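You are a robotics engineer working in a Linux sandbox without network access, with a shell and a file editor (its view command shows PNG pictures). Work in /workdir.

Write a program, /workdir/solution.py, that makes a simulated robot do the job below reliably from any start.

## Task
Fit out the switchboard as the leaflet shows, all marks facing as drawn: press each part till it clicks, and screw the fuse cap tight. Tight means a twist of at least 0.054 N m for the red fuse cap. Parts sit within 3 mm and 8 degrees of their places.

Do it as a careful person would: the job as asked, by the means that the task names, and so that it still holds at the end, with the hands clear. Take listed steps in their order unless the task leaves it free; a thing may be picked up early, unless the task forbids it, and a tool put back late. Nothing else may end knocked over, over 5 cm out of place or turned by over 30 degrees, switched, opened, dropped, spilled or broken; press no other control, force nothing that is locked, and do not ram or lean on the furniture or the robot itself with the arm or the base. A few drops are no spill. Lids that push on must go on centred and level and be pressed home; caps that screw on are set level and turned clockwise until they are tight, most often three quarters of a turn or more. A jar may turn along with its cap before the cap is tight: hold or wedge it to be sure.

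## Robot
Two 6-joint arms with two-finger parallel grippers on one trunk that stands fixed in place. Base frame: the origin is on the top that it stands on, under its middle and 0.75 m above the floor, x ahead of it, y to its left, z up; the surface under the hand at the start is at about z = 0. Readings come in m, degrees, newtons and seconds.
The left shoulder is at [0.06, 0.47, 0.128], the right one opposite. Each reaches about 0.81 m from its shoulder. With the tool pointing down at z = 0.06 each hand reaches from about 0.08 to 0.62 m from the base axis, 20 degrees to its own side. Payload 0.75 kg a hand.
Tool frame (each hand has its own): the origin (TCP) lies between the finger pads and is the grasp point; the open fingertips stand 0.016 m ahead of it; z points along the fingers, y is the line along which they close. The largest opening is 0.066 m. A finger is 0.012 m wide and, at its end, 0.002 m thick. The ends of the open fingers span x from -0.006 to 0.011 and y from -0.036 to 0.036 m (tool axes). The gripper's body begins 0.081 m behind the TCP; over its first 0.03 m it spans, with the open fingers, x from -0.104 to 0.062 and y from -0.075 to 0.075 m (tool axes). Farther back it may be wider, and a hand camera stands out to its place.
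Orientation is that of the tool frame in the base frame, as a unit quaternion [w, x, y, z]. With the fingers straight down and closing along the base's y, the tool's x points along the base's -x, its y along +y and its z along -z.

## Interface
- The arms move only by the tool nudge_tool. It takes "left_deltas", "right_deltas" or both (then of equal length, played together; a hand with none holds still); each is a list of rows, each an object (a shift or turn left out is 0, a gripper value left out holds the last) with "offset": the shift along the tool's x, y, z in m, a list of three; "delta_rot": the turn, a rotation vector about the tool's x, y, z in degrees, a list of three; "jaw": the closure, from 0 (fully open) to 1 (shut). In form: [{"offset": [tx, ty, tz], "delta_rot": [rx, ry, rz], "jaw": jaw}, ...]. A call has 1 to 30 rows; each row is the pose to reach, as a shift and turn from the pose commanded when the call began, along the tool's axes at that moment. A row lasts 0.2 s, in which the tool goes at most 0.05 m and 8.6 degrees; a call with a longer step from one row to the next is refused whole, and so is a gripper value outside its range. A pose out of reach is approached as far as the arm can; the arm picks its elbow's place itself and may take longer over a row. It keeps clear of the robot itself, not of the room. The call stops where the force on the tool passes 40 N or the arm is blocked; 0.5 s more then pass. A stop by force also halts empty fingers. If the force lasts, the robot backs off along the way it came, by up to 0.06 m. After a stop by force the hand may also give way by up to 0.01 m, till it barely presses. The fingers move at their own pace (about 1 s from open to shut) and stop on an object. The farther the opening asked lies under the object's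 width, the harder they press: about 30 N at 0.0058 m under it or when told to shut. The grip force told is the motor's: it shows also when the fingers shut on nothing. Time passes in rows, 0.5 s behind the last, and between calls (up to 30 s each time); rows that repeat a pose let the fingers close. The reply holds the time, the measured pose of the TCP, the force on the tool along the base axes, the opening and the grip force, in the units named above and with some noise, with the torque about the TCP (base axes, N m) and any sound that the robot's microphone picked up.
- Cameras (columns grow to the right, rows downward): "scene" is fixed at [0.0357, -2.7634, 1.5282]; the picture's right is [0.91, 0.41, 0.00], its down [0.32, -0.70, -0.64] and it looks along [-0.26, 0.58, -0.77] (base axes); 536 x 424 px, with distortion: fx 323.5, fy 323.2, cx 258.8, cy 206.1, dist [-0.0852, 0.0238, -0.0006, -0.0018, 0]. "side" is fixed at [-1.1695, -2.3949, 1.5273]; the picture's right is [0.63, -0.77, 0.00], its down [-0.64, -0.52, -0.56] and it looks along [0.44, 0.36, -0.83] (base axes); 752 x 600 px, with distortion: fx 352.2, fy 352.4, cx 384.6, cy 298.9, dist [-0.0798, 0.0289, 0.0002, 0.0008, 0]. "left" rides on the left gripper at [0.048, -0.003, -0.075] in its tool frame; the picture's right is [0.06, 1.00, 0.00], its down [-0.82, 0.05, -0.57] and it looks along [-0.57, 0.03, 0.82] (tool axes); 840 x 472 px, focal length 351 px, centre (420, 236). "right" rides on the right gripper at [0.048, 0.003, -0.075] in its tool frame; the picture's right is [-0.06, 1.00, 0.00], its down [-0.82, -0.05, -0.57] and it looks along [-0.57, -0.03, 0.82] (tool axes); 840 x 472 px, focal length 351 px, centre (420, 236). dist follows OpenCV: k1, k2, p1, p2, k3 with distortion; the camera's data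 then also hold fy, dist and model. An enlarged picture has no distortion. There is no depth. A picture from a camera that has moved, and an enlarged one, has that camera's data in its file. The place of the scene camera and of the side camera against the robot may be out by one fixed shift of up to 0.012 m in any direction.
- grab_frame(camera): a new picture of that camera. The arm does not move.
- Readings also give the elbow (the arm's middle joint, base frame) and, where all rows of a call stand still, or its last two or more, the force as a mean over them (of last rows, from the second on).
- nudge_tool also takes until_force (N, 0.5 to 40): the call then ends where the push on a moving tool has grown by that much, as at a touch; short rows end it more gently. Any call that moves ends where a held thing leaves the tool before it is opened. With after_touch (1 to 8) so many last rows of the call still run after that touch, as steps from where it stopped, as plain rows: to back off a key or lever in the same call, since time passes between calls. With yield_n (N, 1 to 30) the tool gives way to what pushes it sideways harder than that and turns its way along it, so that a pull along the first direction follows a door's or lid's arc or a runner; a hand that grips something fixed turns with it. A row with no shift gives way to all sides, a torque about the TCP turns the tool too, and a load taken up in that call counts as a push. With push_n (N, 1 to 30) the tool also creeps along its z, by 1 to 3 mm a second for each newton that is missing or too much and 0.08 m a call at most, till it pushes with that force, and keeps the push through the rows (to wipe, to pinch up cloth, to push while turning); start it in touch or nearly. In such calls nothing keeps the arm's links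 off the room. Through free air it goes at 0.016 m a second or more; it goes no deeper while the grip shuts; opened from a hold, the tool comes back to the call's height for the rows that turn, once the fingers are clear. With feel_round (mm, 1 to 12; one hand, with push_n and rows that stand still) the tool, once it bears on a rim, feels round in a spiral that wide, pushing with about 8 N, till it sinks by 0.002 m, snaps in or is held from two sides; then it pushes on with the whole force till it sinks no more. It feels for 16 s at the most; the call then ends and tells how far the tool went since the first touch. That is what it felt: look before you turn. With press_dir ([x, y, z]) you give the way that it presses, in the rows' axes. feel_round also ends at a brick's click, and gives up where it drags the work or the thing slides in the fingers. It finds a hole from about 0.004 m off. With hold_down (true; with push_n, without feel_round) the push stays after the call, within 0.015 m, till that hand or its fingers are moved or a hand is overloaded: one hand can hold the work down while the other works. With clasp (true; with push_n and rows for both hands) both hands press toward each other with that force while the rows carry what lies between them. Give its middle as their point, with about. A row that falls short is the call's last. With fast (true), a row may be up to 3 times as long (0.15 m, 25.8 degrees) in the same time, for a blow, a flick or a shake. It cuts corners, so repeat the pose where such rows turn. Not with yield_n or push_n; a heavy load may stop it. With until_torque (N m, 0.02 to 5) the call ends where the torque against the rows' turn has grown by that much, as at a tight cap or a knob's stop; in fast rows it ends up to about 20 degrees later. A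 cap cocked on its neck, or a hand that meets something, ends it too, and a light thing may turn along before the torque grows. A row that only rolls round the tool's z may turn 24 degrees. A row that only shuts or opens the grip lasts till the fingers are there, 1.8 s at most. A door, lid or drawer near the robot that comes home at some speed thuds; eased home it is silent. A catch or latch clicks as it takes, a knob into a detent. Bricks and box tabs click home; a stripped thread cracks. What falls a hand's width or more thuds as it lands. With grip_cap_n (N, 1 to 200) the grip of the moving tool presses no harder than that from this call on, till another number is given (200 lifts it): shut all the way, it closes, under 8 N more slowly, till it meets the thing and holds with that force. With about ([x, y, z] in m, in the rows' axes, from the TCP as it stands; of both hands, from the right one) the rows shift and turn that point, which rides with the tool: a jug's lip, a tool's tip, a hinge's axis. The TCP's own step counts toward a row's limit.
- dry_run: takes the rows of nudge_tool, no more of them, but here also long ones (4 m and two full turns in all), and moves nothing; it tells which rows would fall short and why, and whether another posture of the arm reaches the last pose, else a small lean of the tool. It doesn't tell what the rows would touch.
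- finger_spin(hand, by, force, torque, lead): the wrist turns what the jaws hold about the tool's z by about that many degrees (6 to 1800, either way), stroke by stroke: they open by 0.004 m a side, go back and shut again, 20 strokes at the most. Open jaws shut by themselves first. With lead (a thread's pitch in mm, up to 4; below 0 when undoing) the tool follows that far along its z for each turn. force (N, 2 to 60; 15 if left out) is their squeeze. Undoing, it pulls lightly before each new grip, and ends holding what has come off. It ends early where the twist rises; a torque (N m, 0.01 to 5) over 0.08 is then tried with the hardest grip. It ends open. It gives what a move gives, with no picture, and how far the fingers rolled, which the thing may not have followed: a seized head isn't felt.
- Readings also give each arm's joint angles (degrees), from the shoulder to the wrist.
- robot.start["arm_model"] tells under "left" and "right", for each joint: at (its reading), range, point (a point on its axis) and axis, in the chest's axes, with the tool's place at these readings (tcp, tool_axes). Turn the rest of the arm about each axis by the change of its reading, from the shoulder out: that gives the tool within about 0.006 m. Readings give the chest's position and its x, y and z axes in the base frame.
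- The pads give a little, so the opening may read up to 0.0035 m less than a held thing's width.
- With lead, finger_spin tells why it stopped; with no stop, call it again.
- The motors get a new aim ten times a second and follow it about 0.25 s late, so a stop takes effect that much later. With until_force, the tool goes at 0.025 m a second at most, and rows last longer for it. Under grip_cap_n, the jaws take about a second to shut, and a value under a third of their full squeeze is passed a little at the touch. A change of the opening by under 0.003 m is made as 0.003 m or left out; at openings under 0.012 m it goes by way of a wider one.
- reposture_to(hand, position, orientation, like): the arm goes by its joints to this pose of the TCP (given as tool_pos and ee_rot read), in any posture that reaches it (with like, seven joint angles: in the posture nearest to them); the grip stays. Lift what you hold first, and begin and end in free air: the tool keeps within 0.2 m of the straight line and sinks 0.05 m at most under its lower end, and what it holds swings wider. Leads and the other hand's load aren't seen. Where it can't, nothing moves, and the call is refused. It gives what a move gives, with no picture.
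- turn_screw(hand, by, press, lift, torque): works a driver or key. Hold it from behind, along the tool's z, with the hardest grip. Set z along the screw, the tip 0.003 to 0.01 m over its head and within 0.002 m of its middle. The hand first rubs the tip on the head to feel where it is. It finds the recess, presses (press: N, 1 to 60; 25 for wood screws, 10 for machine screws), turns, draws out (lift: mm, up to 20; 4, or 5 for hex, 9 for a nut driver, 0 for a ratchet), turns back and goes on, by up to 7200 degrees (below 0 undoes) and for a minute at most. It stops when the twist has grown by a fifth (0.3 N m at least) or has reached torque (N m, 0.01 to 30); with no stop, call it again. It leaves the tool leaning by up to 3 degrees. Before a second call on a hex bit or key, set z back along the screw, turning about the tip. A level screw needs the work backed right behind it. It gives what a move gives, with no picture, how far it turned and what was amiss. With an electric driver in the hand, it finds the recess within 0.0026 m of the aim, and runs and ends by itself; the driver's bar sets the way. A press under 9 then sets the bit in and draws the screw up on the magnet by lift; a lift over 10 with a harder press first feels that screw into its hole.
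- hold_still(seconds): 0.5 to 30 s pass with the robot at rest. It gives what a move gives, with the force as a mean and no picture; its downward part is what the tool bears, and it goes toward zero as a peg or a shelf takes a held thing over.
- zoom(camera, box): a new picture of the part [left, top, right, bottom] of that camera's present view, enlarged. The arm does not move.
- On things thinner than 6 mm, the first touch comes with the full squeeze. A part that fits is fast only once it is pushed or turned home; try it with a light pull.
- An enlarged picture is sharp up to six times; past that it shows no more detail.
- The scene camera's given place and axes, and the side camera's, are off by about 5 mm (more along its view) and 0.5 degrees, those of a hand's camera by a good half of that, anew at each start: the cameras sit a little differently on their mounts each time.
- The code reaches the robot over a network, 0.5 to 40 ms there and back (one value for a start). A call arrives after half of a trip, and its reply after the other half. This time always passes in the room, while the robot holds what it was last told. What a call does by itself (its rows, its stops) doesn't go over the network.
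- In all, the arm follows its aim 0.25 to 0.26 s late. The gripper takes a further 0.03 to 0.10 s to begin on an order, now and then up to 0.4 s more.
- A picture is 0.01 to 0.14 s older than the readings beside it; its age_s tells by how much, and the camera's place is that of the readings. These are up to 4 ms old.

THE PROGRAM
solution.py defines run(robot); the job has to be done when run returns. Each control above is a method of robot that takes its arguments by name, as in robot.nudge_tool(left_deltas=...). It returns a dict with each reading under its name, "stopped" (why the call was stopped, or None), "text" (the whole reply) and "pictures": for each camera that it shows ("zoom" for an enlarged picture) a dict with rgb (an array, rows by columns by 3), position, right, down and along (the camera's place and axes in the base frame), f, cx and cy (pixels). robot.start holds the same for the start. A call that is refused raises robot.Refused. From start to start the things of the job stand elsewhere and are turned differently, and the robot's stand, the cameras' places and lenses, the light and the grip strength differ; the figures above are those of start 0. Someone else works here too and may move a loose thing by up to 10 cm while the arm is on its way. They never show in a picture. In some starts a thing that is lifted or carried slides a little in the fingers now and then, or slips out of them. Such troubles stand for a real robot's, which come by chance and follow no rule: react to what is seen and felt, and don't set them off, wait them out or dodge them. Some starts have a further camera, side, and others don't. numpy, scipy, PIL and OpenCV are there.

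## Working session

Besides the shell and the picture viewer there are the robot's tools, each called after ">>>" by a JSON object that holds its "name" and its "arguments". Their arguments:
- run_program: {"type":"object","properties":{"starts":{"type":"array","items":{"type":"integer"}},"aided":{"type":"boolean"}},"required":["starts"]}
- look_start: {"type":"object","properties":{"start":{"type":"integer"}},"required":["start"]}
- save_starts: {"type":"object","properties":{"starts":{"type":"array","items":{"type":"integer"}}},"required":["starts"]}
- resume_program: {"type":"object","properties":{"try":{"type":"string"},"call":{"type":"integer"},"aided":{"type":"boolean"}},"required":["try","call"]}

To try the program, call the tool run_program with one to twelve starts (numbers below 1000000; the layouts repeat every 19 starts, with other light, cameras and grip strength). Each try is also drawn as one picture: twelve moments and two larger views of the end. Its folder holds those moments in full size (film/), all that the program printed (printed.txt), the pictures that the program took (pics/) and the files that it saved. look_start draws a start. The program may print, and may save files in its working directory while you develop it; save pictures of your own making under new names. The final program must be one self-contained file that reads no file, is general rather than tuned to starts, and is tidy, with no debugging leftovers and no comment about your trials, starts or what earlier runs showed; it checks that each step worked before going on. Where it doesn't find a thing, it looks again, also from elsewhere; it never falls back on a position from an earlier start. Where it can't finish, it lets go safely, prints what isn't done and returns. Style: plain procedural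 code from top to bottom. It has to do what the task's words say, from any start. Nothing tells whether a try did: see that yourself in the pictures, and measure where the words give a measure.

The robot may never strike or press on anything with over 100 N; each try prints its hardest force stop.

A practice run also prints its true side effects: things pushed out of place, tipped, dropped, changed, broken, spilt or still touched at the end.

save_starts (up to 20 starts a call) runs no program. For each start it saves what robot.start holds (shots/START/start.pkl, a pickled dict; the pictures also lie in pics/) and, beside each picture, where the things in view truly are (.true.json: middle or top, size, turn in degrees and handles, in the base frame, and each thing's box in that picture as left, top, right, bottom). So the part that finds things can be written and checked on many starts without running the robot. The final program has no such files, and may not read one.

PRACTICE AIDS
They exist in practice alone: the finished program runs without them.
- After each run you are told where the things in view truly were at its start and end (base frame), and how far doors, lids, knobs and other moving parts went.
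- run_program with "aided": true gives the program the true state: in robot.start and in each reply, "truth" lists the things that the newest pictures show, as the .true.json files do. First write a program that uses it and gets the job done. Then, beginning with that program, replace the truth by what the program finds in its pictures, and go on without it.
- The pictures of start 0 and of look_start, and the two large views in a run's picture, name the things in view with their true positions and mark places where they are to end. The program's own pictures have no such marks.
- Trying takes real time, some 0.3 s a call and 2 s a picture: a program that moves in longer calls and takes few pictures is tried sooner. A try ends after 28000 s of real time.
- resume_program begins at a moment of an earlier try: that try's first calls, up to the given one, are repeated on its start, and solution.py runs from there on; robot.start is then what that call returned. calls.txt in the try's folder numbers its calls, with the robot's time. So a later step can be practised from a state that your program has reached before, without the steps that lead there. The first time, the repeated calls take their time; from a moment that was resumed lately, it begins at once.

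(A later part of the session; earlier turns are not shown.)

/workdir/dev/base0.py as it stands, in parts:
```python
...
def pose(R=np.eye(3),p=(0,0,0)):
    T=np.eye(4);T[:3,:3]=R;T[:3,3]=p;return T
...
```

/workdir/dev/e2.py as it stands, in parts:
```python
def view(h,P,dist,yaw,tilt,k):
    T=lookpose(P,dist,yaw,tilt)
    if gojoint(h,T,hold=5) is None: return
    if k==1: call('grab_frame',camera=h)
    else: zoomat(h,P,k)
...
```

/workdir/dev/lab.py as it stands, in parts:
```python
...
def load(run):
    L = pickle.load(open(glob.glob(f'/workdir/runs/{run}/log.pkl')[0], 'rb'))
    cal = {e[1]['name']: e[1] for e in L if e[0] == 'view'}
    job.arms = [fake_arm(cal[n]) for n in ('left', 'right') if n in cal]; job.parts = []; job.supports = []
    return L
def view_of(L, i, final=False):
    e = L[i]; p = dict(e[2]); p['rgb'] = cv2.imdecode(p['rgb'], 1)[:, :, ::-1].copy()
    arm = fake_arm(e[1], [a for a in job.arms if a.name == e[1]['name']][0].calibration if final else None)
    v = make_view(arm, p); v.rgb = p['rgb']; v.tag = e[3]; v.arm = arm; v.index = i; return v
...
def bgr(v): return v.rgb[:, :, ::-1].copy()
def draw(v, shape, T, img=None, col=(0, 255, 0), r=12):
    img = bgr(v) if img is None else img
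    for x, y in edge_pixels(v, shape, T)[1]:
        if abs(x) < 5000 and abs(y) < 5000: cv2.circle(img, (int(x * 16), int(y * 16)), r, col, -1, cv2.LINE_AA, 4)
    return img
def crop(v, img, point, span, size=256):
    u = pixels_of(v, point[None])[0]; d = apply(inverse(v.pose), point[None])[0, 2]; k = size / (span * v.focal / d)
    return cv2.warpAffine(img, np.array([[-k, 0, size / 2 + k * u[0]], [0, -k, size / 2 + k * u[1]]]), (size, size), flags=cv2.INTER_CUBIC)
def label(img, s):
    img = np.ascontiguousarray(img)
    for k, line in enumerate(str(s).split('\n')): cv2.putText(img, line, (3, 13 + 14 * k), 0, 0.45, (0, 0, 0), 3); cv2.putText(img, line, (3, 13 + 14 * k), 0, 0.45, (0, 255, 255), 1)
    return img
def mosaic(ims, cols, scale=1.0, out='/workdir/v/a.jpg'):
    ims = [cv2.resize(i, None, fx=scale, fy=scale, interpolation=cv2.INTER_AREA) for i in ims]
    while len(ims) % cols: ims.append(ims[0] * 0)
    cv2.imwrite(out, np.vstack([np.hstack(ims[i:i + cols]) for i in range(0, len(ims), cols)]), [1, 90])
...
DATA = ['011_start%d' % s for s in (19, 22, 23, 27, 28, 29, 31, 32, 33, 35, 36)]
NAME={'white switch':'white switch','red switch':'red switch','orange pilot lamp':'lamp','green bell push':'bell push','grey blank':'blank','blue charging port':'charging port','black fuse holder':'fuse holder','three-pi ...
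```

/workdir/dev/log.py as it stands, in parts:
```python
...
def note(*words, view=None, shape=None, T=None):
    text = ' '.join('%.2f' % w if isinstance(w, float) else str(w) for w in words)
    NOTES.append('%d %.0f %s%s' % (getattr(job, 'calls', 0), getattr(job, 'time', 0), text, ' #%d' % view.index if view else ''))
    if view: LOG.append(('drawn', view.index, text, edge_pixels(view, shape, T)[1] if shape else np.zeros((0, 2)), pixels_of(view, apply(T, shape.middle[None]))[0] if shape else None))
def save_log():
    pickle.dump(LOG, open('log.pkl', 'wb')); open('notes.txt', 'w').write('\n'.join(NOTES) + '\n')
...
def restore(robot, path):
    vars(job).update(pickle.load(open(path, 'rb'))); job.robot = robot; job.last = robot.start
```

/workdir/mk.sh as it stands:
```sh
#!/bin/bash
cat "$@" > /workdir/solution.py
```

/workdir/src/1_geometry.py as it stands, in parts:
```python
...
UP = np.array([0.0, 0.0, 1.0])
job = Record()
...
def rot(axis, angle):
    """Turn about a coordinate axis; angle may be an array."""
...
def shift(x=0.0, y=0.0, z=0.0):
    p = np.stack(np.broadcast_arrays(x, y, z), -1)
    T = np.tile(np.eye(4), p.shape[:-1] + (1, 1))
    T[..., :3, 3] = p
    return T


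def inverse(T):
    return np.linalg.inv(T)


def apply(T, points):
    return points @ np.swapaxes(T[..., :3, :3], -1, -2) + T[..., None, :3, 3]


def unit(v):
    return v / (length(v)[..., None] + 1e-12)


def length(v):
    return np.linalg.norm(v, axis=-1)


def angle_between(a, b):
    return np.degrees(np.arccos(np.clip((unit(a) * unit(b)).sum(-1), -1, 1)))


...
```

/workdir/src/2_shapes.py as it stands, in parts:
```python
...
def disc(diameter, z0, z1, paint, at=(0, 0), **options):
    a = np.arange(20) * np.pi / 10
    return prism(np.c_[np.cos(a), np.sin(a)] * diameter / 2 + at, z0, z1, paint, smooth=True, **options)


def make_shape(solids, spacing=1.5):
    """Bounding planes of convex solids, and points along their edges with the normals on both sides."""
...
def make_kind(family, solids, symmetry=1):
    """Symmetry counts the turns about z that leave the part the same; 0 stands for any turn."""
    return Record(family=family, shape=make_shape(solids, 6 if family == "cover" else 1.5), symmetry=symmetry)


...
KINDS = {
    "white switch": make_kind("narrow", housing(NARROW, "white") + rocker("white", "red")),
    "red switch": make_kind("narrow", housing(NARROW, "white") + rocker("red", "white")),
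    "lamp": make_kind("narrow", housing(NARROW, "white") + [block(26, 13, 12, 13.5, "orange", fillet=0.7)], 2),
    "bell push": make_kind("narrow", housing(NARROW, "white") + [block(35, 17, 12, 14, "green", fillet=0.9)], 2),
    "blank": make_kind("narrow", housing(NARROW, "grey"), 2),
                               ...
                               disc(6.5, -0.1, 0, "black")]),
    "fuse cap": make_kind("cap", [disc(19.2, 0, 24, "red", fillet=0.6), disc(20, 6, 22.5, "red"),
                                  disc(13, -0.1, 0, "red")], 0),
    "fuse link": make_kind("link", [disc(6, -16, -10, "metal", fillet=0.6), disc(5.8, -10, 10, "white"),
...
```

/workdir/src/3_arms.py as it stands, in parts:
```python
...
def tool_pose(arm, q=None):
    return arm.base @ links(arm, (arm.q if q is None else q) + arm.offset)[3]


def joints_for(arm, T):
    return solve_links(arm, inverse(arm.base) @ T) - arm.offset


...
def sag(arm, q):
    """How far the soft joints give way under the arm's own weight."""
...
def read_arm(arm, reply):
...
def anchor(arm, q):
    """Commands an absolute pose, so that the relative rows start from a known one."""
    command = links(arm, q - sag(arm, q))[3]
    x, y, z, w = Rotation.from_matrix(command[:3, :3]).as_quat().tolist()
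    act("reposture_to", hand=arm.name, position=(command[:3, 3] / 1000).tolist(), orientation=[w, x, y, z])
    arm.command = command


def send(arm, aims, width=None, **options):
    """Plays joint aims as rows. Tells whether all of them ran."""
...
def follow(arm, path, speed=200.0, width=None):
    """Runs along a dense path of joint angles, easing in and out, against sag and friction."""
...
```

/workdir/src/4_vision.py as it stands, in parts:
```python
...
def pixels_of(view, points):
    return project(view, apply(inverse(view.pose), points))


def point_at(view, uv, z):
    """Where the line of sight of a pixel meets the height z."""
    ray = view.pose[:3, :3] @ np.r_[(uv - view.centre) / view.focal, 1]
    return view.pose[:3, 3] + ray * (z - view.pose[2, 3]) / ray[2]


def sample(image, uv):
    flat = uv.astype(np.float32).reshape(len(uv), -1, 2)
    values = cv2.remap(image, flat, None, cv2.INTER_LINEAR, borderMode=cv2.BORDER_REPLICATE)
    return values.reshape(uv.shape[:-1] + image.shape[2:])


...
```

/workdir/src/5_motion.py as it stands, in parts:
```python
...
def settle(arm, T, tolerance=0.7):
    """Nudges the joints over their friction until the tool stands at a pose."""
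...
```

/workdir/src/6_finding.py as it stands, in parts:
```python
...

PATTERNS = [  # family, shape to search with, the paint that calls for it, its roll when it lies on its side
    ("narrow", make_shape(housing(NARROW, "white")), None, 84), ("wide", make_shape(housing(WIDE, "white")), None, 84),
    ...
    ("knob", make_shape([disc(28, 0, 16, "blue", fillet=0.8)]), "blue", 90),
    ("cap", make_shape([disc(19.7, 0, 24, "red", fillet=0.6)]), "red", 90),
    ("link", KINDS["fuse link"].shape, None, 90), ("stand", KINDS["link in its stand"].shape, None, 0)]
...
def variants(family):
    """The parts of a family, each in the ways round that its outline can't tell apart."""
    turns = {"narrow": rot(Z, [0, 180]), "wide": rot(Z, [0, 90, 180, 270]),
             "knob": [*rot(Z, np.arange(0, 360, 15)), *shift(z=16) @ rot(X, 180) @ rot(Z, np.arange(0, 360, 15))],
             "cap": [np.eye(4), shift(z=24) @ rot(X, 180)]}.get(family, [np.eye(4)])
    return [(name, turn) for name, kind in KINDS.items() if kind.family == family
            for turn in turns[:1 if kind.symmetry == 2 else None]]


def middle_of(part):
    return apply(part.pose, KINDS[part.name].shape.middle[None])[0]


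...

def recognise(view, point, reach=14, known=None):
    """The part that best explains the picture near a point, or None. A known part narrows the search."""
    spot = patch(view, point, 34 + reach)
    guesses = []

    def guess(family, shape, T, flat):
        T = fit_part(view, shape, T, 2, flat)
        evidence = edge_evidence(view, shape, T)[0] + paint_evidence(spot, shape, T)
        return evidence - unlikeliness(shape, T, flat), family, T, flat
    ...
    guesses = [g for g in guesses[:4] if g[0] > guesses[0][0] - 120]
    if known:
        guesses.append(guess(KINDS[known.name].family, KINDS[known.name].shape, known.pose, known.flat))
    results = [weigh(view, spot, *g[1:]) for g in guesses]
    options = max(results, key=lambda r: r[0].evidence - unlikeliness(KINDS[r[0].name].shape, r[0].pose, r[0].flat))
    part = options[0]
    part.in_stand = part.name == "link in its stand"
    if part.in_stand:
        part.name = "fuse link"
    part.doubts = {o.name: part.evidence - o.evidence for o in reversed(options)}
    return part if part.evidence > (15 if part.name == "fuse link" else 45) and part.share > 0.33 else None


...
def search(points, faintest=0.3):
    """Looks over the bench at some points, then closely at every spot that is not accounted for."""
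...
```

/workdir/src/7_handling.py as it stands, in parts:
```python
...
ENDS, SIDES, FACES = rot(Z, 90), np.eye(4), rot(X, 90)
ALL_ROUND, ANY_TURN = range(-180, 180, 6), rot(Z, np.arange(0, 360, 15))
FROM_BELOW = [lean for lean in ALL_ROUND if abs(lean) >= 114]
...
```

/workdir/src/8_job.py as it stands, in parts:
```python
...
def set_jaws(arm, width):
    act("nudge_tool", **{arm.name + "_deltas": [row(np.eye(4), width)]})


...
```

```bash
cd /workdir && cut -c1-200 runs/018_start3/notes.txt
```

```text
816 1577 c [ 4.7 -0.1  0. ]
817 1577 start [(-80.0, 1, [0.071, 0.095])] M [0.02, 0.05, -0.05] F [0.7 0.2 5.1] q6 7.51 p [-35.1  50.7  96.1] w 18.40 32.00
819 1562 rolled [(-109.0, 1, [0.071, 0.095])] M [0.12, 0.3, 0.09] F [-0.5 -0.7  8. ] q6 36.66 p [-37.7  50.1  95.7] w 18.50 32.30
821 1564 rolled [(-140.0, 1, [0.071, 0.095])] M [0.08, 0.24, 0.1] F [-0.9 -0.9  5.8] q6 66.56 p [-40.4  51.   95.7] w 18.50 31.70
823 1566 rolled [(-170.0, 1, [0.071, 0.095])] M [0.22, 0.21, 0.13] F [ 0.2 -0.1  6. ] q6 96.39 p [-42.3  53.   95.2] w 18.50 32.90
825 1568 rolled [(159.0, 1, [0.071, 0.095])] M [0.18, 0.12, 0.06] F [-0.1 -0.6  3. ] q6 126.44 p [-42.8  55.5  95. ] w 18.50 31.60
826 1568 view #4
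828 1568 opened [(159.0, 1, [0.071, 0.095])] M [0.01, 0.06, 0.08] F [ 1.  -2.3  0.7] q6 126.48 p [-41.5  54.6  94.6] w 29.50 0.10
837 1583 shut [(159.0, 1, [0.071, 0.095])] M [0.03, -0.07, 0.06] F [ 0.4 -0.4  0.6] q6 -72.41 p [-33.1  57.4  95.5] w 18.70 8.40
839 1585 rolled [(132.0, 1, [0.071, 0.095])] M [0.04, 0.09, 0.08] F [-2.9  2.2  6.2] q6 -42.62 p [-32.   54.9  95.1] w 18.50 9.40
841 1587 rolled [(103.0, 1, [0.071, 0.095])] M [0.12, 0.1, 0.08] F [-1.7  2.5  5.4] q6 -13.16 p [-33.4  52.2  94.9] w 18.40 8.80
843 1589 rolled [(74.0, 0, [0.07, 0.095])] M [-0.11, 0.09, 0.12] F [-2.5  1.6  5.6] q6 16.06 p [-35.9  50.4  94.5] w 18.40 9.10
845 1591 rolled [(44.0, 1, [0.07, 0.094])] M [-0.01, 0.17, 0.14] F [-0.4 -0.2  5.1] q6 45.83 p [-38.5  49.6  94. ] w 18.40 8.60
847 1593 rolled [(14.0, 1, [0.07, 0.094])] M [0.03, 0.09, 0.1] F [-0.5 -1.   3.6] q6 76.17 p [-41.4  50.7  93.3] w 18.50 9.40
849 1595 rolled [(-17.0, 0, [0.07, 0.094])] M [0.04, 0.05, 0.08] F [-1.8  0.3  4. ] q6 105.80 p [-43.   53.1  92.6] w 18.50 9.50
851 1597 rolled [(-47.0, 0, [0.07, 0.094])] M [0.11, 0.05, 0.1] F [0.4 0.1 2.7] q6 135.84 p [-42.9  56.3  92.1] w 18.40 8.90
852 1597 view #22
854 1598 opened [(-47.0, 1, [0.07, 0.094])] M [-0.03, 0.03, 0.04] F [ 0.8 -2.   1. ] q6 136.52 p [-41.9  54.4  92.1] w 30.40 0.10
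861 1610 shut [(-47.0, 1, [0.07, 0.094])] M [-0.04, -0.02, 0.0] F [-1.  -0.7 -0.1] q6 -62.84 p [-33.2  56.3  93.4] w 19.30 7.80
863 1612 rolled [(-78.0, 0, [0.07, 0.094])] M [0.1, 0.02, 0.04] F [-1.7  2.2  6.2] q6 -33.23 p [-33.   54.1  93.2] w 19.10 8.20
865 1614 rolled [(-108.0, 0, [0.07, 0.094])] M [0.02, 0.0, 0.06] F [-2.4  3.   5.1] q6 -3.46 p [-34.3  52.   92.6] w 18.90 8.70
867 1616 rolled [(-139.0, 0, [0.069, 0.094])] M [0.01, 0.01, 0.05] F [-2.8  3.1  5.7] q6 25.83 p [-36.6  50.8  92.3] w 19.10 9.70
869 1618 rolled [(-170.0, 0, [0.069, 0.093])] M [0.1, 0.15, 0.09] F [-1.  -0.2  5.7] q6 55.41 p [-39.   50.7  91.7] w 19.10 9.10
871 1620 rolled [(159.0, 0, [0.069, 0.093])] M [0.14, 0.12, 0.1] F [ 1.1 -1.7  6.4] q6 85.07 p [-41.1  52.1  91. ] w 19.10 9.20
873 1622 rolled [(128.0, 0, [0.069, 0.093])] M [0.13, 0.1, 0.13] F [-0.1 -1.4  4.7] q6 115.55 p [-42.2  54.4  90.5] w 19.10 9.40
875 1624 rolled [(95.0, 0, [0.069, 0.093])] M [0.04, 0.03, 0.11] F [-0.1 -0.4  4.5] q6 145.56 p [-41.6  56.9  89.6] w 18.70 8.30
876 1624 view #38
878 1624 opened [(95.0, 0, [0.069, 0.093])] M [0.04, 0.05, 0.06] F [-0.3 -2.1  1. ] q6 145.65 p [-40.6  56.3  89.4] w 29.70 0.00
886 1638 shut [(95.0, 0, [0.069, 0.093])] M [0.0, 0.01, -0.06] F [ 1.  -2.6  0.1] q6 -53.40 p [-32.8  55.6  88.9] w 19.30 9.50
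888 1640 rolled [(66.0, 0, [0.069, 0.093])] M [0.13, 0.14, 0.11] F [0.  1.2 7. ] q6 -23.82 p [-32.7  52.9  88.4] w 19.10 8.00
890 1642 rolled [(37.0, 0, [0.069, 0.093])] M [0.04, 0.13, 0.11] F [-1.6  1.5  7.4] q6 5.62 p [-34.7  50.9  88.1] w 19.10 8.20
892 1644 rolled [(12.0, 0, [0.068, 0.093])] M [0.02, 0.15, 0.1] F [-1.1 -0.8  5. ] q6 35.02 p [-37.3  49.7  87.3] w 18.90 8.00
894 1646 rolled [(-11.0, 0, [0.068, 0.092])] M [0.12, 0.09, 0.12] F [-1.5 -0.7  5.7] q6 65.12 p [-40.6  49.6  86.1] w 18.50 8.50
896 1648 rolled [(-41.0, 0, [0.068, 0.092])] M [0.04, 0.16, 0.13] F [-1.4 -1.6  4.5] q6 94.51 p [-43.1  51.9  85.1] w 18.50 8.80
898 1649 rolled [(-65.0, 0, [0.068, 0.092])] M [0.12, 0.23, 0.27] F [-2.2  0.2  4.9] q6 124.54 p [-45.   54.8  84.9] w 18.40 8.00
900 1651 rolled [(-81.0, 0, [0.068, 0.092])] M [0.19, 0.17, 0.24] F [-2.5  1.1  5.2] q6 154.93 p [-46.   60.   84.5] w 18.40 7.90
901 1651 view #55
903 1652 opened [(-80.0, 0, [0.068, 0.092])] M [0.02, 0.05, 0.06] F [ 0.1 -1.3 -0.4] q6 155.22 p [-42.8  57.4  84.8] w 30.20 0.10
907 1661    !! nudge_tool stopped in row 1 (left hand): the force on the tool passed its limit at 40 N (the readings are from after the stop); the commanded pose is now the measured one ['stops so far
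908 1661 shut [(-78.0, 2, [0.068, 0.093])] M [-0.15, 0.0, 0.06] F [-1.4  0.6  2.6] q6 -42.93 p [-46.3  67.3  85.8] w 25.00 0.40
```

```bash
cd /workdir
cat > dev/x7.py <<'EOF'
def truth(arm, label):
    r = job.robot.grab_frame(camera=arm.name); job.calls += 1
    t = r.get('truth', {}); t = t['things'] if isinstance(t, dict) else t
    c = [x for x in t if 'cap' in x['name']]
    note(label, [(x['yaw'], x['tilt'], x['foot_top_z'][1]) for x in c], 'M', job.last[arm.name + '_moment'][2], 'F', arm.force, 'q6', arm.q[5], 'z', tool_pose(arm)[2, 3], 'w', arm.width, job.last[arm.name + '_finger_force'])

def run(robot):
    restore(robot, '/workdir/runs/016_start3/state_816.pkl')
    for a in job.arms: read_arm(a, robot.start); a.command = None
    arm = [a for a in job.arms if a.held][0]
    A = shift(*(tool_pose(arm) @ arm.in_hand)[:2, 3]); T0 = tool_pose(arm); q0 = arm.q[5]
    def at(q6): return A @ rot(Z, q0 - np.asarray(q6, float)) @ inverse(A) @ T0
    try:
        anchor(arm, arm.q); truth(arm, 'start')
        total = 0
        for a, b in ((q0, 150), (-150, 150), (-150, 0)):
            if a != q0:
                set_jaws(arm, 30); follow(arm, joints_for(arm, at(np.linspace(150, a, 30)))); settle(arm, at(a), 0.7); set_jaws(arm, 0); truth(arm, 'shut')
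            follow(arm, joints_for(arm, at(np.linspace(a, b, 30)))); total += b - a; truth(arm, 'turned %d' % total)
        for a in range(0, 160, 8):
            q = joints_for(arm, at([a + 4, a + 8, a + 8, a + 8, a + 8]))
            send(arm, q - sag(arm, q)); total += 8; truth(arm, 'step %d lag %.2f' % (total, q[-1, 5] - arm.q[5]))
            if arm.command is None: break
        set_jaws(arm, 30); truth(arm, 'open')
    finally:
        save_log()
EOF
./mk.sh src/[1-8]*.py dev/log.py dev/x7.py
```

```text
(no output)
```

>>> {"name": "resume_program", "arguments": {"try": "016_start3", "call": 814, "aided": true}}

```text
start 3: the program ran to its end; ended at 1640 s after 63 calls; force stops 0; side effects: none; picture: runs/019_start3/film.png
truly, at the start (base frame, m): ceramic fuse link middle [0.264, 0.285, 0.028], turned -90.0 degrees; white switch middle [0.354, -0.288, 0.023], turned -107.0 degrees; white switch middle [0.24, -0.046, 0.023], turned 179.0 degrees; white switch middle [0.511, -0.192, 0.023], turned -12.0 degrees; white switch middle [0.343, -0.124, 0.023], turned -130.0 degrees; white switch middle [0.408, -0.08, 0.023], turned -164.0 degrees; white switch middle [0.454, -0.136, 0.023], turned 19.0 degrees; fan regulator middle [0.455, 0.123, 0.032], turned -90.0 degrees; black fuse holder middle [0.381, -0.176, 0.023], turned 89.0 degrees; green bell push middle [0.287, -0.274, 0.023], turned 97.0 degrees; blue charging port middle [0.505, -0.272, 0.023], turned 95.0 degrees; red switch middle [0.332, -0.055, 0.023], turned 1.0 degrees; three-pin outlet middle [0.465, 0.001, 0.027], turned 179.0 degrees; gold cover frame middle [0.394, 0.395, 0.03], turned -90.0 degrees; blue regulator knob middle [0.193, 0.181, 0.014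], turned 39.0 degrees; teak switchboard case middle [0.334, 0.11, 0.034], turned -90.0 degrees
truly, at the end (base frame, m): white switch middle [0.375, 0.075, 0.055], turned -90.0 degrees; white switch middle [0.375, 0.12, 0.055], turned -90.0 degrees; white switch middle [0.375, 0.165, 0.055], turned -90.0 degrees; white switch middle [0.375, 0.097, 0.055], turned -90.0 degrees; white switch middle [0.375, 0.188, 0.055], turned -90.0 degrees; fan regulator middle [0.374, 0.041, 0.058], turned -90.0 degrees; black fuse holder middle [0.296, 0.165, 0.057], turned -92.0 degrees; grey blank middle [0.297, 0.143, 0.053], turned -90.0 degrees; green bell push middle [0.297, 0.12, 0.054], turned -90.0 degrees; blue charging port middle [0.297, 0.097, 0.053], turned -90.0 degrees; red switch middle [0.297, 0.075, 0.055], turned -90.0 degrees; three-pin outlet middle [0.296, 0.041, 0.053], turned -90.0 degrees; gold cover frame middle [0.335, 0.109, 0.06], turned -90.0 degrees; red fuse cap middle [0.296, 0.165, 0.081], turned -81.0 degrees; blue regulator knob middle [0.193, 0.18, 0.014], turned 37.0 degrees; teak switchboard case middle [0.335, 0.109, 0.034], turned -90.0 degrees
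```

```bash
cd /workdir && cut -c1-200 $(ls -d runs/*/ | tail -1)notes.txt
```

```text
818 1560 start [(-80.0, 1, 0.096)] M -0.04 F [-0.4 -0.5  1. ] q6 7.39 z 96.05 w 18.40 31.90
820 1566 turned 142 [(138.0, 0, 0.095)] M -0.02 F [-1.   0.8  3. ] q6 151.86 z 95.61 w 18.40 32.20
825 1578 shut [(138.0, 0, 0.095)] M -0.10 F [ 0.9 -1.9  0.7] q6 -150.38 z 96.39 w 17.80 32.10
828 1588 turned 442 [(-163.0, 1, 0.094)] M 0.06 F [ 1.8 -1.1  0.6] q6 151.75 z 94.84 w 17.80 31.70
835 1603 shut [(-163.0, 1, 0.094)] M -0.02 F [-1.3 -0.3  0. ] q6 -150.15 z 96.09 w 18.20 32.00
837 1608 turned 592 [(48.0, 1, 0.093)] M 0.05 F [-2.4  2.2  0.4] q6 -0.46 z 95.34 w 18.20 32.40
839 1610 step 600 lag 0.30 [(40.0, 1, 0.093)] M 0.04 F [-1.8  2.2  0. ] q6 7.72 z 95.30 w 18.20 31.60
841 1611 step 608 lag 0.29 [(32.0, 1, 0.093)] M 0.03 F [-2.3  3.2  0.4] q6 16.09 z 95.64 w 18.20 31.70
843 1613 step 616 lag 0.08 [(24.0, 1, 0.093)] M 0.08 F [0.2 1.6 0.8] q6 24.66 z 95.53 w 18.20 32.00
845 1614 step 624 lag 0.45 [(16.0, 1, 0.093)] M 0.06 F [-1.5  3.7  0.5] q6 32.63 z 95.44 w 18.20 31.50
847 1616 step 632 lag 0.36 [(8.0, 1, 0.093)] M 0.04 F [-1.5  0.2 -0.1] q6 41.04 z 95.38 w 18.20 32.40
849 1618 step 640 lag 0.14 [(0.0, 1, 0.093)] M 0.07 F [-1.4  1.   0.8] q6 49.56 z 95.27 w 18.20 31.90
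851 1619 step 648 lag 0.29 [(-8.0, 1, 0.093)] M 0.06 F [ 0.1  2.4 -0.3] q6 57.68 z 95.28 w 18.20 32.50
853 1621 step 656 lag 0.39 [(-15.0, 1, 0.093)] M 0.03 F [-2.4  4.2  0.2] q6 65.80 z 95.28 w 18.20 32.00
855 1622 step 664 lag 0.58 [(-23.0, 1, 0.093)] M 0.04 F [-1.   2.3  0. ] q6 73.80 z 95.37 w 18.20 32.10
857 1624 step 672 lag 0.61 [(-31.0, 1, 0.093)] M 0.05 F [-1.1  1.9 -2. ] q6 81.90 z 95.35 w 18.20 31.40
859 1625 step 680 lag 0.54 [(-39.0, 1, 0.093)] M 0.07 F [-0.6  1.7  0.3] q6 90.07 z 95.13 w 18.20 32.00
861 1627 step 688 lag 0.49 [(-47.0, 1, 0.093)] M 0.04 F [-0.6  1.2 -0.7] q6 98.15 z 95.11 w 18.00 32.30
863 1628 step 696 lag 0.34 [(-55.0, 1, 0.093)] M 0.07 F [-2.4  2.3  0.3] q6 106.30 z 95.08 w 18.00 32.20
865 1630 step 704 lag 0.22 [(-63.0, 1, 0.093)] M 0.07 F [-1.5  2.1 -0.4] q6 114.37 z 95.35 w 18.00 32.10
867 1632 step 712 lag 0.40 [(-70.0, 1, 0.093)] M 0.12 F [-2.7  2.2 -0.1] q6 122.10 z 95.43 w 18.00 31.70
869 1633 step 720 lag 0.32 [(-76.0, 2, 0.093)] M 0.17 F [-2.6  2.1  0.4] q6 130.05 z 95.37 w 17.80 31.90
871 1635 step 728 lag 0.69 [(-82.0, 2, 0.093)] M 0.24 F [-2.1  1.5 -0.4] q6 137.51 z 95.52 w 17.80 31.50
873 1636 step 736 lag 0.82 [(-82.0, 2, 0.093)] M 0.42 F [-2.5  2.3 -0.1] q6 145.18 z 95.66 w 18.00 31.60
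875 1638 step 744 lag 0.93 [(-82.0, 2, 0.093)] M 0.32 F [-2.9  2.5  0.9] q6 152.84 z 95.80 w 18.40 32.20
877 1639 step 752 lag 0.45 [(-82.0, 2, 0.093)] M 0.26 F [-2.3  2.6 -0.1] q6 161.06 z 95.84 w 18.40 31.50
879 1640 open [(-81.0, 1, 0.093)] M 0.05 F [-1.2  2.3 -1.4] q6 161.47 z 95.76 w 30.40 0.10
```

```bash
cd /workdir
python3 dev/show.py 016 87 90 112 115 135 143 153 78 raw; grep -hE " (down|felt) " runs/015_start*/notes.txt runs/014_start*/notes.txt | awk '{printf "%s:", $3; for(i=4;i<=7;i++) printf " %s",$i; printf " | "}' | tr -d '[' ; echo; head -32 runs/016_start3/notes.txt | cut -c1-170
```

```text
down:  0.7 -0.6 15.8 | felt:  1.8 0.9 15.5 | set: down -1.1 0.2 -0.2 | down:  -4.9 -12.2 44.7 | felt:  -6.6 -19.4 38.8 | set: down  0.8 -0.4 | down:  6.2 3.4 16.9 | felt: -1.1 0.7 4.5 -2.9 | set: down  1.1 -0.1 | down:  0.4 -2.7 38.9 | felt:  0.3 -4.6 39.1 | set: down  1. -0.3 | down:  2.9 2.7 36.7 | felt:  2.2 2.1 36.3 | set: down -0.2 -0.4 0.4 | down: -1.9 6. 35.8 2.8 | felt: -2.3 1.4 35. 1.7 | set: down  0.5 0.1 | down:  0.7 -0.3 8.5 | set: down -0.2 0.2 1.1 | down:  1.1 -0.7 10.5 | set: down  0.6 -0.2 | set: down -0.6 1.6 4.7 | down:  0.6 0.2 9.8 | set: down -0.1 0.8 0.8 | set: down  0.1 -0.1 | set: down  0.9 0. | set: down  0.8 -0.4 | down:  0.3 -0.4 10.3 | set: down -0.5 -0.3 0.7 | down:  0.7 -0.6 8.8 | set: down  0.7 0.4 | down:  0.5 -0.5 9.8 | set: down -0.6 -0.1 1. | down:  0.5 -0.8 10.2 | set: down -0.7 -0.3 0.7 | down:  0.6 -0.8 10.9 | set: down  0.9 -0.2 | down:  0.7 -1. 11.8 | down:  0.2 -0.5 9. | set: down  0.7 -0. | down:  0.5 -1.1 9.1 | set: down  0. -0.3 | down:  0.5 -1.7 10.6 | set: down  0.8 -0.8 | down:  0.7 -1.2 9.3 | set: down  0.1 -1. | down:  0.9 -1.1 10.6 | set: down  0.2 -0.8 | set: down  0.2 0.9 | down:  0.9 -1.2 10.8 | set: down -0.1 0.2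 0.7 | down:  0.8 -1.5 3.9 | set: down  0.5 0.4 | down: 14  1.5 -0.8 | down: 8  0.9 -1.1 | down: 2  0.4 0. | set: down  0.1 -0.4 | down: 14  1.7 -1.5 | down: 8  1.8 -1.7 | set: down  0.8 0. | down: 14  0.8 -0.9 | down: 8  0.6 -0.6 | down: 2  0.6 0. | set: down -0.4 0.7 -0.7 | set: down -0.3 -0.1 -1.1 | set: down  0.6 0.5 | set: down 0. 0.5 1.6 | down: 14  1.9 -1.4 | down: 8  1.3 -1.3 | set: down  0. 0.1 | down: 14  1.6 -2.2 | down: 8  2.1 -2.5 | set: down  0.5 0.6 | down: 14  1.6 -1.2 | down: 8  1.9 -1.7 | down: 14  1.3 -0.4 | down: 8  0.5 0. | down: 2  0.3 0. | down: -2  0.4 -0.1 | down: -5  0.5 -0.3 | 
687 1298 case [ 1.6 -0.7  0.2  0.1  0.  -0.1] 0.62 #0
687 1298 checkpoint step_cover
687 1298 plan cover left 32 46.00 8.05 True [ 59.5 285.   29.7]
690 1307 review cover 0.60 0 0.66 #4
693 1312 at grasp [-0.6  0.1 -0.1 -0.  -0.2  0.1]
694 1313 gripped 30.80 32.10
697 1318 in hand [-1.2 -0.1 -0.  -0.3  0.3 -0.1] 0.57 #12
698 1318 case [ 1.4 -0.9  0.1  0.1  0.   0.1] 0.57 #14
704 1326 hover [-0.2  0.   6.   0.   0.1 -0. ] [ 0.9 -0.3 -0.8] [-53.1  23.4  83.9   2.3  74.4  36.8]
705 1328 down [-0.4 -0.3 -0.4  0.1  0.1 -0. ] [-0.2  0.1 -1.7]
706 1328 cover #23
707 1330 down [-0.2 -0.4 -1.6 -0.  -0.   0. ] [ 0.2  0.7 -2.1]
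708 1330 cover #26
711 1333 released #30
714 1339 pressed 0 5 [ 2.8 -1.8  1.3 -0.9 -0.6  0.2] [-1.1  2.3  4.2]
715 1342 pressed 0 15 [ 3.1 -2.   1.3 -1.4 -1.1  0.2] [-2.4  2.2 16.4]
716 1345    !! nudge_tool None ['heard: snap']
716 1345 pressed 0 28 [ 2.9 -1.5  0.2 -1.7 -1.3  0.2] [-6.   8.7 29.5]
722 1356 pressed 70 5 [ 1.6 -0.   0.2 -0.6 -0.9  0.1] [-1.5 -0.9  3. ]
723 1359 pressed 70 15 [ 1.7  0.1  0.3 -1.  -1.2 -0.1] [-2.1  2.1 15. ]
724 1362 pressed 70 28 [ 2.1  0.   0.3 -1.2 -1.5 -0.1] [-6.3  6.4 29.2]
730 1372 pressed -70 5 [ 1.9 -1.1  0.1 -1.  -0.7  0. ] [0.  0.8 4.8]
731 1375 pressed -70 15 [ 1.9 -1.   0.2 -1.4 -0.9  0. ] [-2.   2.9 18.1]
732 1378 pressed -70 28 [ 1.9 -0.9  0.3 -2.1 -1.4  0.1] [-5.7  8.3 29.5]
736 1382 cover end #56
736 1382 checkpoint step_link
736 1382 plan fuse link left 6 20.00 0.00 True [-71.  174.8  28. ]
738 1394 review fuse link 2.06 68.20 0.54 #59
741 1408 at grasp [-0.4  0.2 -0.5 -0.2  0.2 -0.1]
742 1409 gripped 5.00 32.10
745 1414 in hand [ 1.2 -0.3 -3.3  0.3 -1.4  0.2] 0.58 #67
746 1414 case [ 1.5 -1.7 -0.3  0.1  0.1 -0. ] 0.57 #69
```

View /workdir/v/a.jpg

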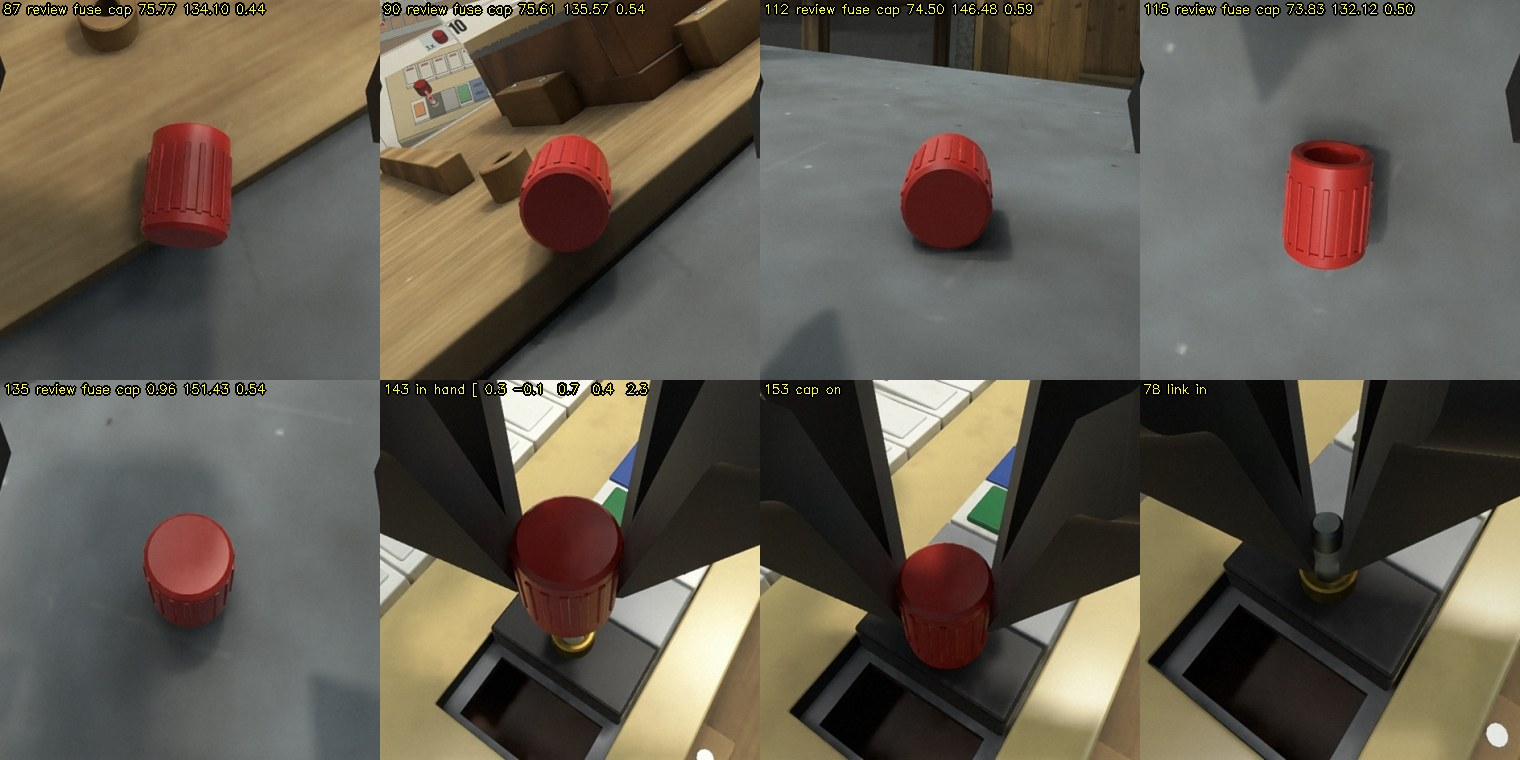

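```bash
cd /workdir && cat dev/t15.py dev/t16.py | cut -c1-260; python3 - <<'EOF'
import pickle
d=pickle.load(open('/workdir/v/011_start19.pkl','rb')); print(type(d), len(d)); x=list(d.items())[0] if isinstance(d,dict) else d[0]; print(str(x)[:900])
EOF
```

```text
exec(open('/workdir/dev/lab.py').read())
NAME={'white switch':'white switch','red switch':'red switch','orange pilot lamp':'lamp','green bell push':'bell push','grey blank':'blank','blue charging port':'charging port','black fuse holder':'fuse holder','three-pin outlet':'outlet','fan regulator':'regu
which=int(sys.argv[1]);ims=[];st=[];t=time.process_time()
for run in DATA:
    L=load(run);by={}
    for i,e in enumerate(L):
        if e[0]=='view' and isinstance(e[3],tuple): by.setdefault((e[3][1][0],tuple(e[3][1][1])),[]).append(i)
    for (n,p),idx in by.items():
        if n not in NAME or len(idx)!=3: continue
        v=view_of(L,idx[which]);p=np.array(p);r=recognise(v,point_at(v,pixels_of(v,p[None])[0],20)+np.random.default_rng(idx[0]).normal(0,3,3)*[1,1,0])
        tilt=angle_between(r.pose[:3,2],UP);tt=v.tag[1][3];d=length(middle_of(r)-p);m=r.evidence-r.rivals[0].evidence
        ok=(r.name==NAME[n] or any(o.name==NAME[n] and o.evidence>r.evidence-15 for o in r.rivals)) and abs(tilt-tt)<7 and d<4.5;st.append((ok,r.evidence,r.share,m))
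        if not ok: ims.append(label(crop(v,draw(v,KINDS[r.name].shape,r.pose,r=6 if which==0 else 14),p,80,200),f'{run[9:]} {v.index} {NAME[n]} {tt}\n{r.name} {tilt:.0f} d{d:.0f}\ne{r.evidence:.0f} s{r.share:.2f} m{m:.0f}'))
st=np.array(st);print(which,len(st),st[:,0].sum(),(time.process_time()-t)/len(st),np.percentile(st[st[:,0]>0,1:],[0,3,10,50],axis=0).T.round(2).tolist())
mosaic(ims[:32],8,out=f'v/b{which}.jpg')
exec(open('/workdir/dev/t20.py').read().split("GOAL=")[0])
ims=[]
for run in DATA[int(sys.argv[1]):int(sys.argv[2])]:
    L=scene(run);known=job.parts;job.parts=[];V=views(L,lambda t:t=='survey');t=time.process_time()
    add_part(locate_cover(V));c=job.parts[0];t1=time.process_time()-t
    clue=clue_map(V);c0=clue.copy();last=np.array([200,240,20.]);false=[];H=[];left=[p for p in known if p.name!='cover']
    while True:
        heat=cv2.GaussianBlur(clue,(0,0),5);pk=(heat>=cv2.dilate(heat,np.ones((11,11))))&(heat>0.3);peaks=AREA[pk]
        if not len(peaks):break
        i=length(peaks-last).argmin();last=peaks[i];h=heat[pk][i]
        d=[length((middle_of(p)-last)[:2]) for p in left]
        if d and min(d)<17: p=left.pop(int(np.argmin(d)));clue[footprint(p,9)]=0;clue[length(AREA-last)<8]=0;H.append((h,min(d)))
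        else: clue[length(AREA-last)<22]=0;false.append((int(last[0]),int(last[1]),round(float(h),2)))
    print(run,round(t1,1),c.pose[:3,3].round(1),round(c.share,2),'minheat,maxd',np.min(H,0)[0].round(2),np.max(H,0)[1].round(),'miss',[(p.name,middle_of(p).round().tolist()) for p in left],'false',len(false),false[:4])
<class 'list'> 15
('fuse cap', array([[-3.62958043e-01,  4.32908784e-05,  9.31805482e-01,
        -7.25848799e+01],
       [ 9.31805481e-01, -4.85242641e-05,  3.62958045e-01,
         3.41389880e+02],
       [ 6.09279479e-05,  9.99999998e-01, -2.27264058e-05,
         2.18302325e+01],
       [ 0.00000000e+00,  0.00000000e+00,  0.00000000e+00,
         1.00000000e+00]]))
```

```bash
cd /workdir && cat > dev/t25.py <<'EOF'
exec(open('/workdir/dev/lab.py').read())
def hollowness(view, T):
    eye = apply(inverse(T), view.pose[:3, 3][None])[0]
    end = UP * 24 * (eye[2] > 12)
    ring = rot(Z, np.arange(0, 360, 10))[:, :3, 0]
    levels = np.log(sample(view.image, pixels_of(view, apply(T, end + ring * np.array([2,4.5, 7.9])[:, None, None]))).mean(-1) + 5)
    return end[2], abs(unit(eye - end)[2]) * (not 0 < eye[2] < 24), np.median(abs(levels[2] - levels[1])), np.median(levels[2]) - np.median(levels[:2])
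ims=[]
def one(v,p,tag):
    r=recognise(v,p,14,None)
    if not r or r.name!='fuse cap': ims.append(label(crop(v,bgr(v),p,50,170),tag+'\nno '+(r.name if r else '')));return
    e,f,h,g=hollowness(v,r.pose)
    ims.append(label(crop(v,draw(v,KINDS[r.name].shape,r.pose,r=5),middle_of(r),45,170),f'{tag} s{r.share:.2f}\nend{e:.0f} f{f:.2f}\nh{h:.2f} g{g:.2f}'))
for run in DATA:
    L=load(run)
    for i,e in enumerate(L):
        if e[0]=='view' and isinstance(e[3],tuple) and 'cap' in e[3][1][0]:
            v=view_of(L,i);p=np.array(e[3][1][1])
            if v.focal>400: one(v,point_at(v,pixels_of(v,p[None])[0],20),f'{run[9:]} {i}')
L=load('016_start3')
for i,p in ((87,(-126,180,22)),(90,(-126,180,22)),(93,(-126,180,22)),(112,(-215,140,10)),(115,(-215,140,10)),(118,(-215,140,10)),(135,(-215,140,12))): one(view_of(L,i),np.array(p,float),str(i))
mosaic(ims,8)
EOF
python3 dev/t25.py
```

```text
(no output)
```

View /workdir/v/a.jpg

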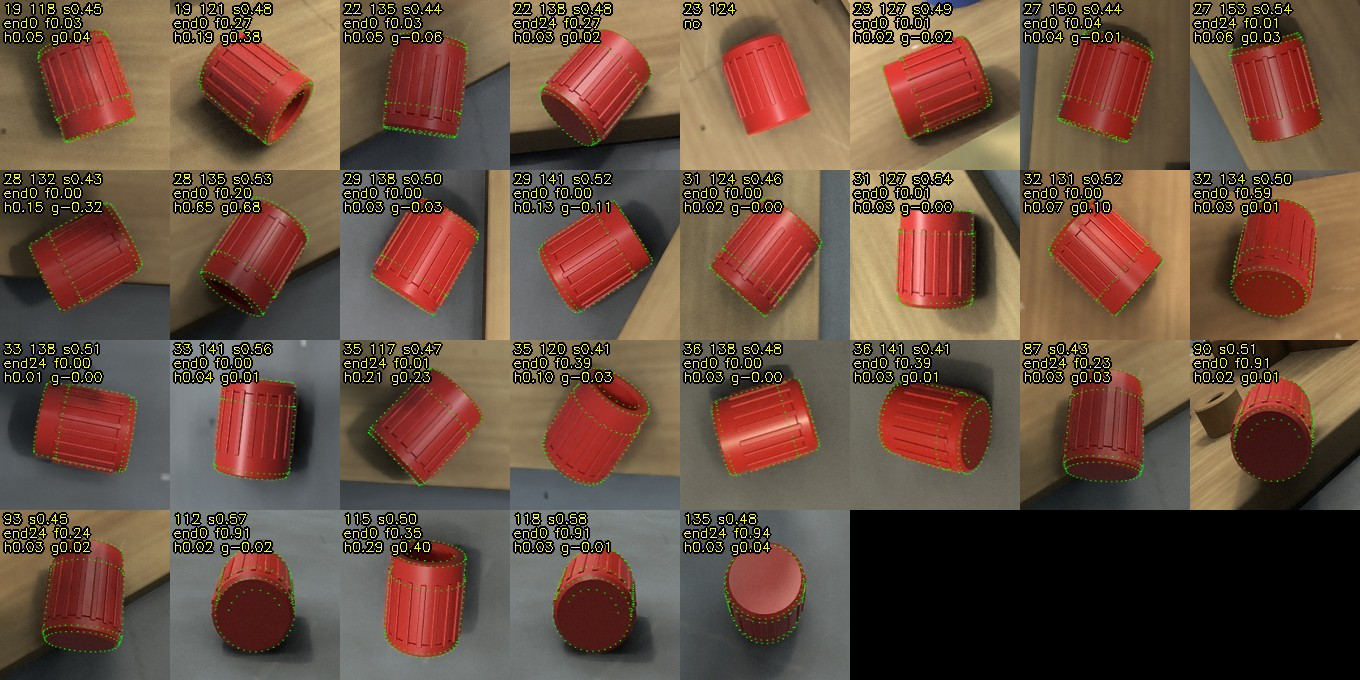

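```bash
cd /workdir && python3 - <<'EOF'
import pickle,re,numpy as np
L=pickle.load(open('runs/016_start3/log.pkl','rb'))
for e in L:
    if e[0]=='act' and 'snap' in e[3]['text']: print({k:v for k,v in e[3].items() if k!='text' and not k.startswith(('right','chest'))}); break
N=open('runs/015_start3/notes.txt').read().split('\n')
fin=False;rows=[]
for l in N:
    if ' plan ' in l: fin='True' in l
    m=re.search(r'in hand \[(.*)\] (\S+)',l)
    if m: rows.append([fin]+[float(x) for x in m[1].split()]+[float(m[2])])
r=np.array(rows);np.set_printoptions(precision=2,suppress=True)
for f in (0,1): print(f,r[r[:,0]==f].mean(0),r[r[:,0]==f].std(0),r[r[:,0]==f,-1].min())
EOF
python3 - <<'EOF'
import re
p='/workdir/src/2_shapes.py';s=open(p).read()
s=s.replace('''    "fuse cap": make_kind("cap", [disc(19.2, 0, 24, "red", fillet=0.6), disc(20, 6, 22.5, "red"),
                                  disc(13, -0.1, 0, "red")], 0),''','''    "fuse cap": make_kind("cap", [disc(19.5, 0, 24, "red", fillet=0.6)], 0),''')
open(p,'w').write(s)
p='/workdir/src/6_finding.py';s=open(p).read()
s=s.replace('''("cap", make_shape([disc(19.7, 0, 24, "red", fillet=0.6)]), "red", 90),''','''("cap", KINDS["fuse cap"].shape, "red", 90),''')
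s=s.replace('''             "knob": [*rot(Z, np.arange(0, 360, 15)), *shift(z=16) @ rot(X, 180) @ rot(Z, np.arange(0, 360, 15))],
             "cap": [np.eye(4), shift(z=24) @ rot(X, 180)]}.get(family, [np.eye(4)])''','''             "knob": [*ANY_TURN, *shift(z=16) @ rot(X, 180) @ ANY_TURN]}.get(family, [np.eye(4)])''')
s=s.replace('''def recognise(view, point, reach=14, known=None):''','''def cap_way_round(view, T, known):
    """The cap's pose with z toward its closed end, which lacks the dark hole."""
    eye = apply(inverse(T), view.pose[:3, 3][None])[0]
    end = 24 * UP * (eye[2] > 12)
    if abs(unit(eye - end)[2]) > 0.18:
        rings = apply(T, end + ANY_TURN[:, :3, 0] * np.array([4.5, 7.9])[:, None, None])
        inner, outer = np.log(sample(view.image, pixels_of(view, rings)).mean(-1) + 5)
        right = (np.median(abs(outer - inner)) < 0.065) == (eye[2] > 12)
    else:
        right = not known or T[:3, 2] @ known.pose[:3, 2] > 0
    return T if right else T @ shift(z=24) @ rot(X, 180)


def recognise(view, point, reach=14, known=None):''')
s=s.replace('''        part.name = "fuse link"
''','''        part.name = "fuse link"
    if part.name == "fuse cap":
        part.pose = cap_way_round(view, part.pose, known)
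''')
s=s.replace('''PATTERNS = [  # family''','''ANY_TURN = rot(Z, np.arange(0, 360, 15))
PATTERNS = [  # family''')
open(p,'w').write(s)
p='/workdir/src/7_handling.py';s=open(p).read()
s=s.replace("ALL_ROUND, ANY_TURN = range(-180, 180, 6), rot(Z, np.arange(0, 360, 15))","ALL_ROUND = range(-180, 180, 6)")
open(p,'w').write(s)
EOF
cat > dev/t26.py <<'EOF'
exec(open('/workdir/dev/lab.py').read())
st={};bad=[]
for run in DATA[int(sys.argv[1])::2]:
    L=load(run);by={}
    for i,e in enumerate(L):
        if e[0]=='view' and isinstance(e[3],tuple): by.setdefault((e[3][1][0],tuple(e[3][1][1])),[]).append(i)
    for (n,p),idx in by.items():
        if n not in NAME or len(idx)!=3: continue
        v=view_of(L,idx[1]);p=np.array(p);r=recognise(v,point_at(v,pixels_of(v,p[None])[0],20)+np.random.default_rng(idx[0]).normal(0,3,3)*[1,1,0],18)
        if not r: bad.append((run[9:],v.index,n,None));continue
        ok=r.doubts.get(NAME[n],999)<30 and abs(angle_between(r.pose[:3,2],UP)-v.tag[1][3])<7 and length(middle_of(r)-p)<4.5
        if ok: st.setdefault(KINDS[r.name].family,[]).append((r.share,r.evidence))
        else: bad.append((run[9:],v.index,n,r.name,round(r.share,2),round(r.evidence),round(length(middle_of(r)-p))))
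for k,x in st.items(): x=np.array(x);print(k,len(x),np.sort(x[:,0])[:5].round(2),np.median(x[:,0]).round(2),np.sort(x[:,1])[:4].round())
print(bad)
EOF
python3 dev/t26.py 0 > v/o0.txt & python3 dev/t26.py 1 > v/o1.txt; wait; cat v/o0.txt v/o1.txt
```

```text
{'stopped': None, 'time_s': 1345.1, 'left_tool_pos': [0.3422, 0.1082, 0.0792], 'left_ee_rot': [0.006, 0.709, 0.705, 0.019], 'left_ft_force': [-6.0, 8.7, 29.5], 'left_mean force': [-5.38, 6.74, 28.22], 'left_moment': [0.49, 0.38, 0.0], 'left_gripper_width': 0.0077, 'left_finger_force': 0.2, 'left_joint angles': [53.0, 23.6, 0.0, 86.0, -2.4, 70.1, -36.5], 'left_elbow': [0.1652, 0.3309, 0.3791], "left joints allow a turn about the tool's z of": [130.0, -210.0], 'heard': 'snap'}
0 [ 0.   -0.34  0.1  -0.25 -0.03 -0.41 -0.01  0.58] [0.   0.81 0.17 0.42 0.24 3.34 0.23 0.08] 0.44
1 [ 1.   -0.04  0.03 -0.22 -0.02 -0.02 -0.18  0.58] [0.   0.33 0.06 0.27 0.28 0.27 0.18 0.08] 0.45
cap 6 [0.46 0.57 0.6  0.63 0.69] 0.62 [ 93. 101. 109. 124.]
link 6 [0.55 0.55 0.55 0.57 0.6 ] 0.56 [60. 62. 64. 65.]
wide 12 [0.84 0.86 0.87 0.88 0.88] 0.89 [713. 785. 789. 793.]
narrow 71 [0.41 0.52 0.54 0.59 0.61] 0.74 [140. 144. 164. 171.]
knob 3 [0.73 0.81 0.85] 0.81 [194. 206. 211.]
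[('19', 125, 'gold cover frame', None), ('23', 131, 'gold cover frame', None), ('28', 125, 'gold cover frame', None), ('31', 117, 'gold cover frame', None), ('33', 131, 'gold cover frame', None), ('33', 175, 'white switch', 'fuse holder', np.float64(0.39), 63, 15), ('36', 131, 'gold cover frame', None)]
cap 5 [0.52 0.52 0.57 0.69 0.73] 0.57 [102. 106. 108. 111.]
link 5 [0.48 0.53 0.54 0.57 0.6 ] 0.54 [48. 55. 55. 63.]
knob 4 [0.65 0.8  0.87 0.87] 0.83 [193. 195. 200. 214.]
wide 10 [0.84 0.86 0.86 0.88 0.88] 0.88 [767. 770. 773. 781.]
narrow 59 [0.57 0.59 0.61 0.61 0.61] 0.75 [132. 178. 184. 206.]
[('22', 128, 'gold cover frame', None), ('27', 122, 'gold cover frame', None), ('27', 201, 'white switch', 'blank', np.float64(0.45), 54, 8), ('29', 117, 'gold cover frame', None), ('32', 117, 'gold cover frame', None), ('35', 124, 'gold cover frame', None)]
```

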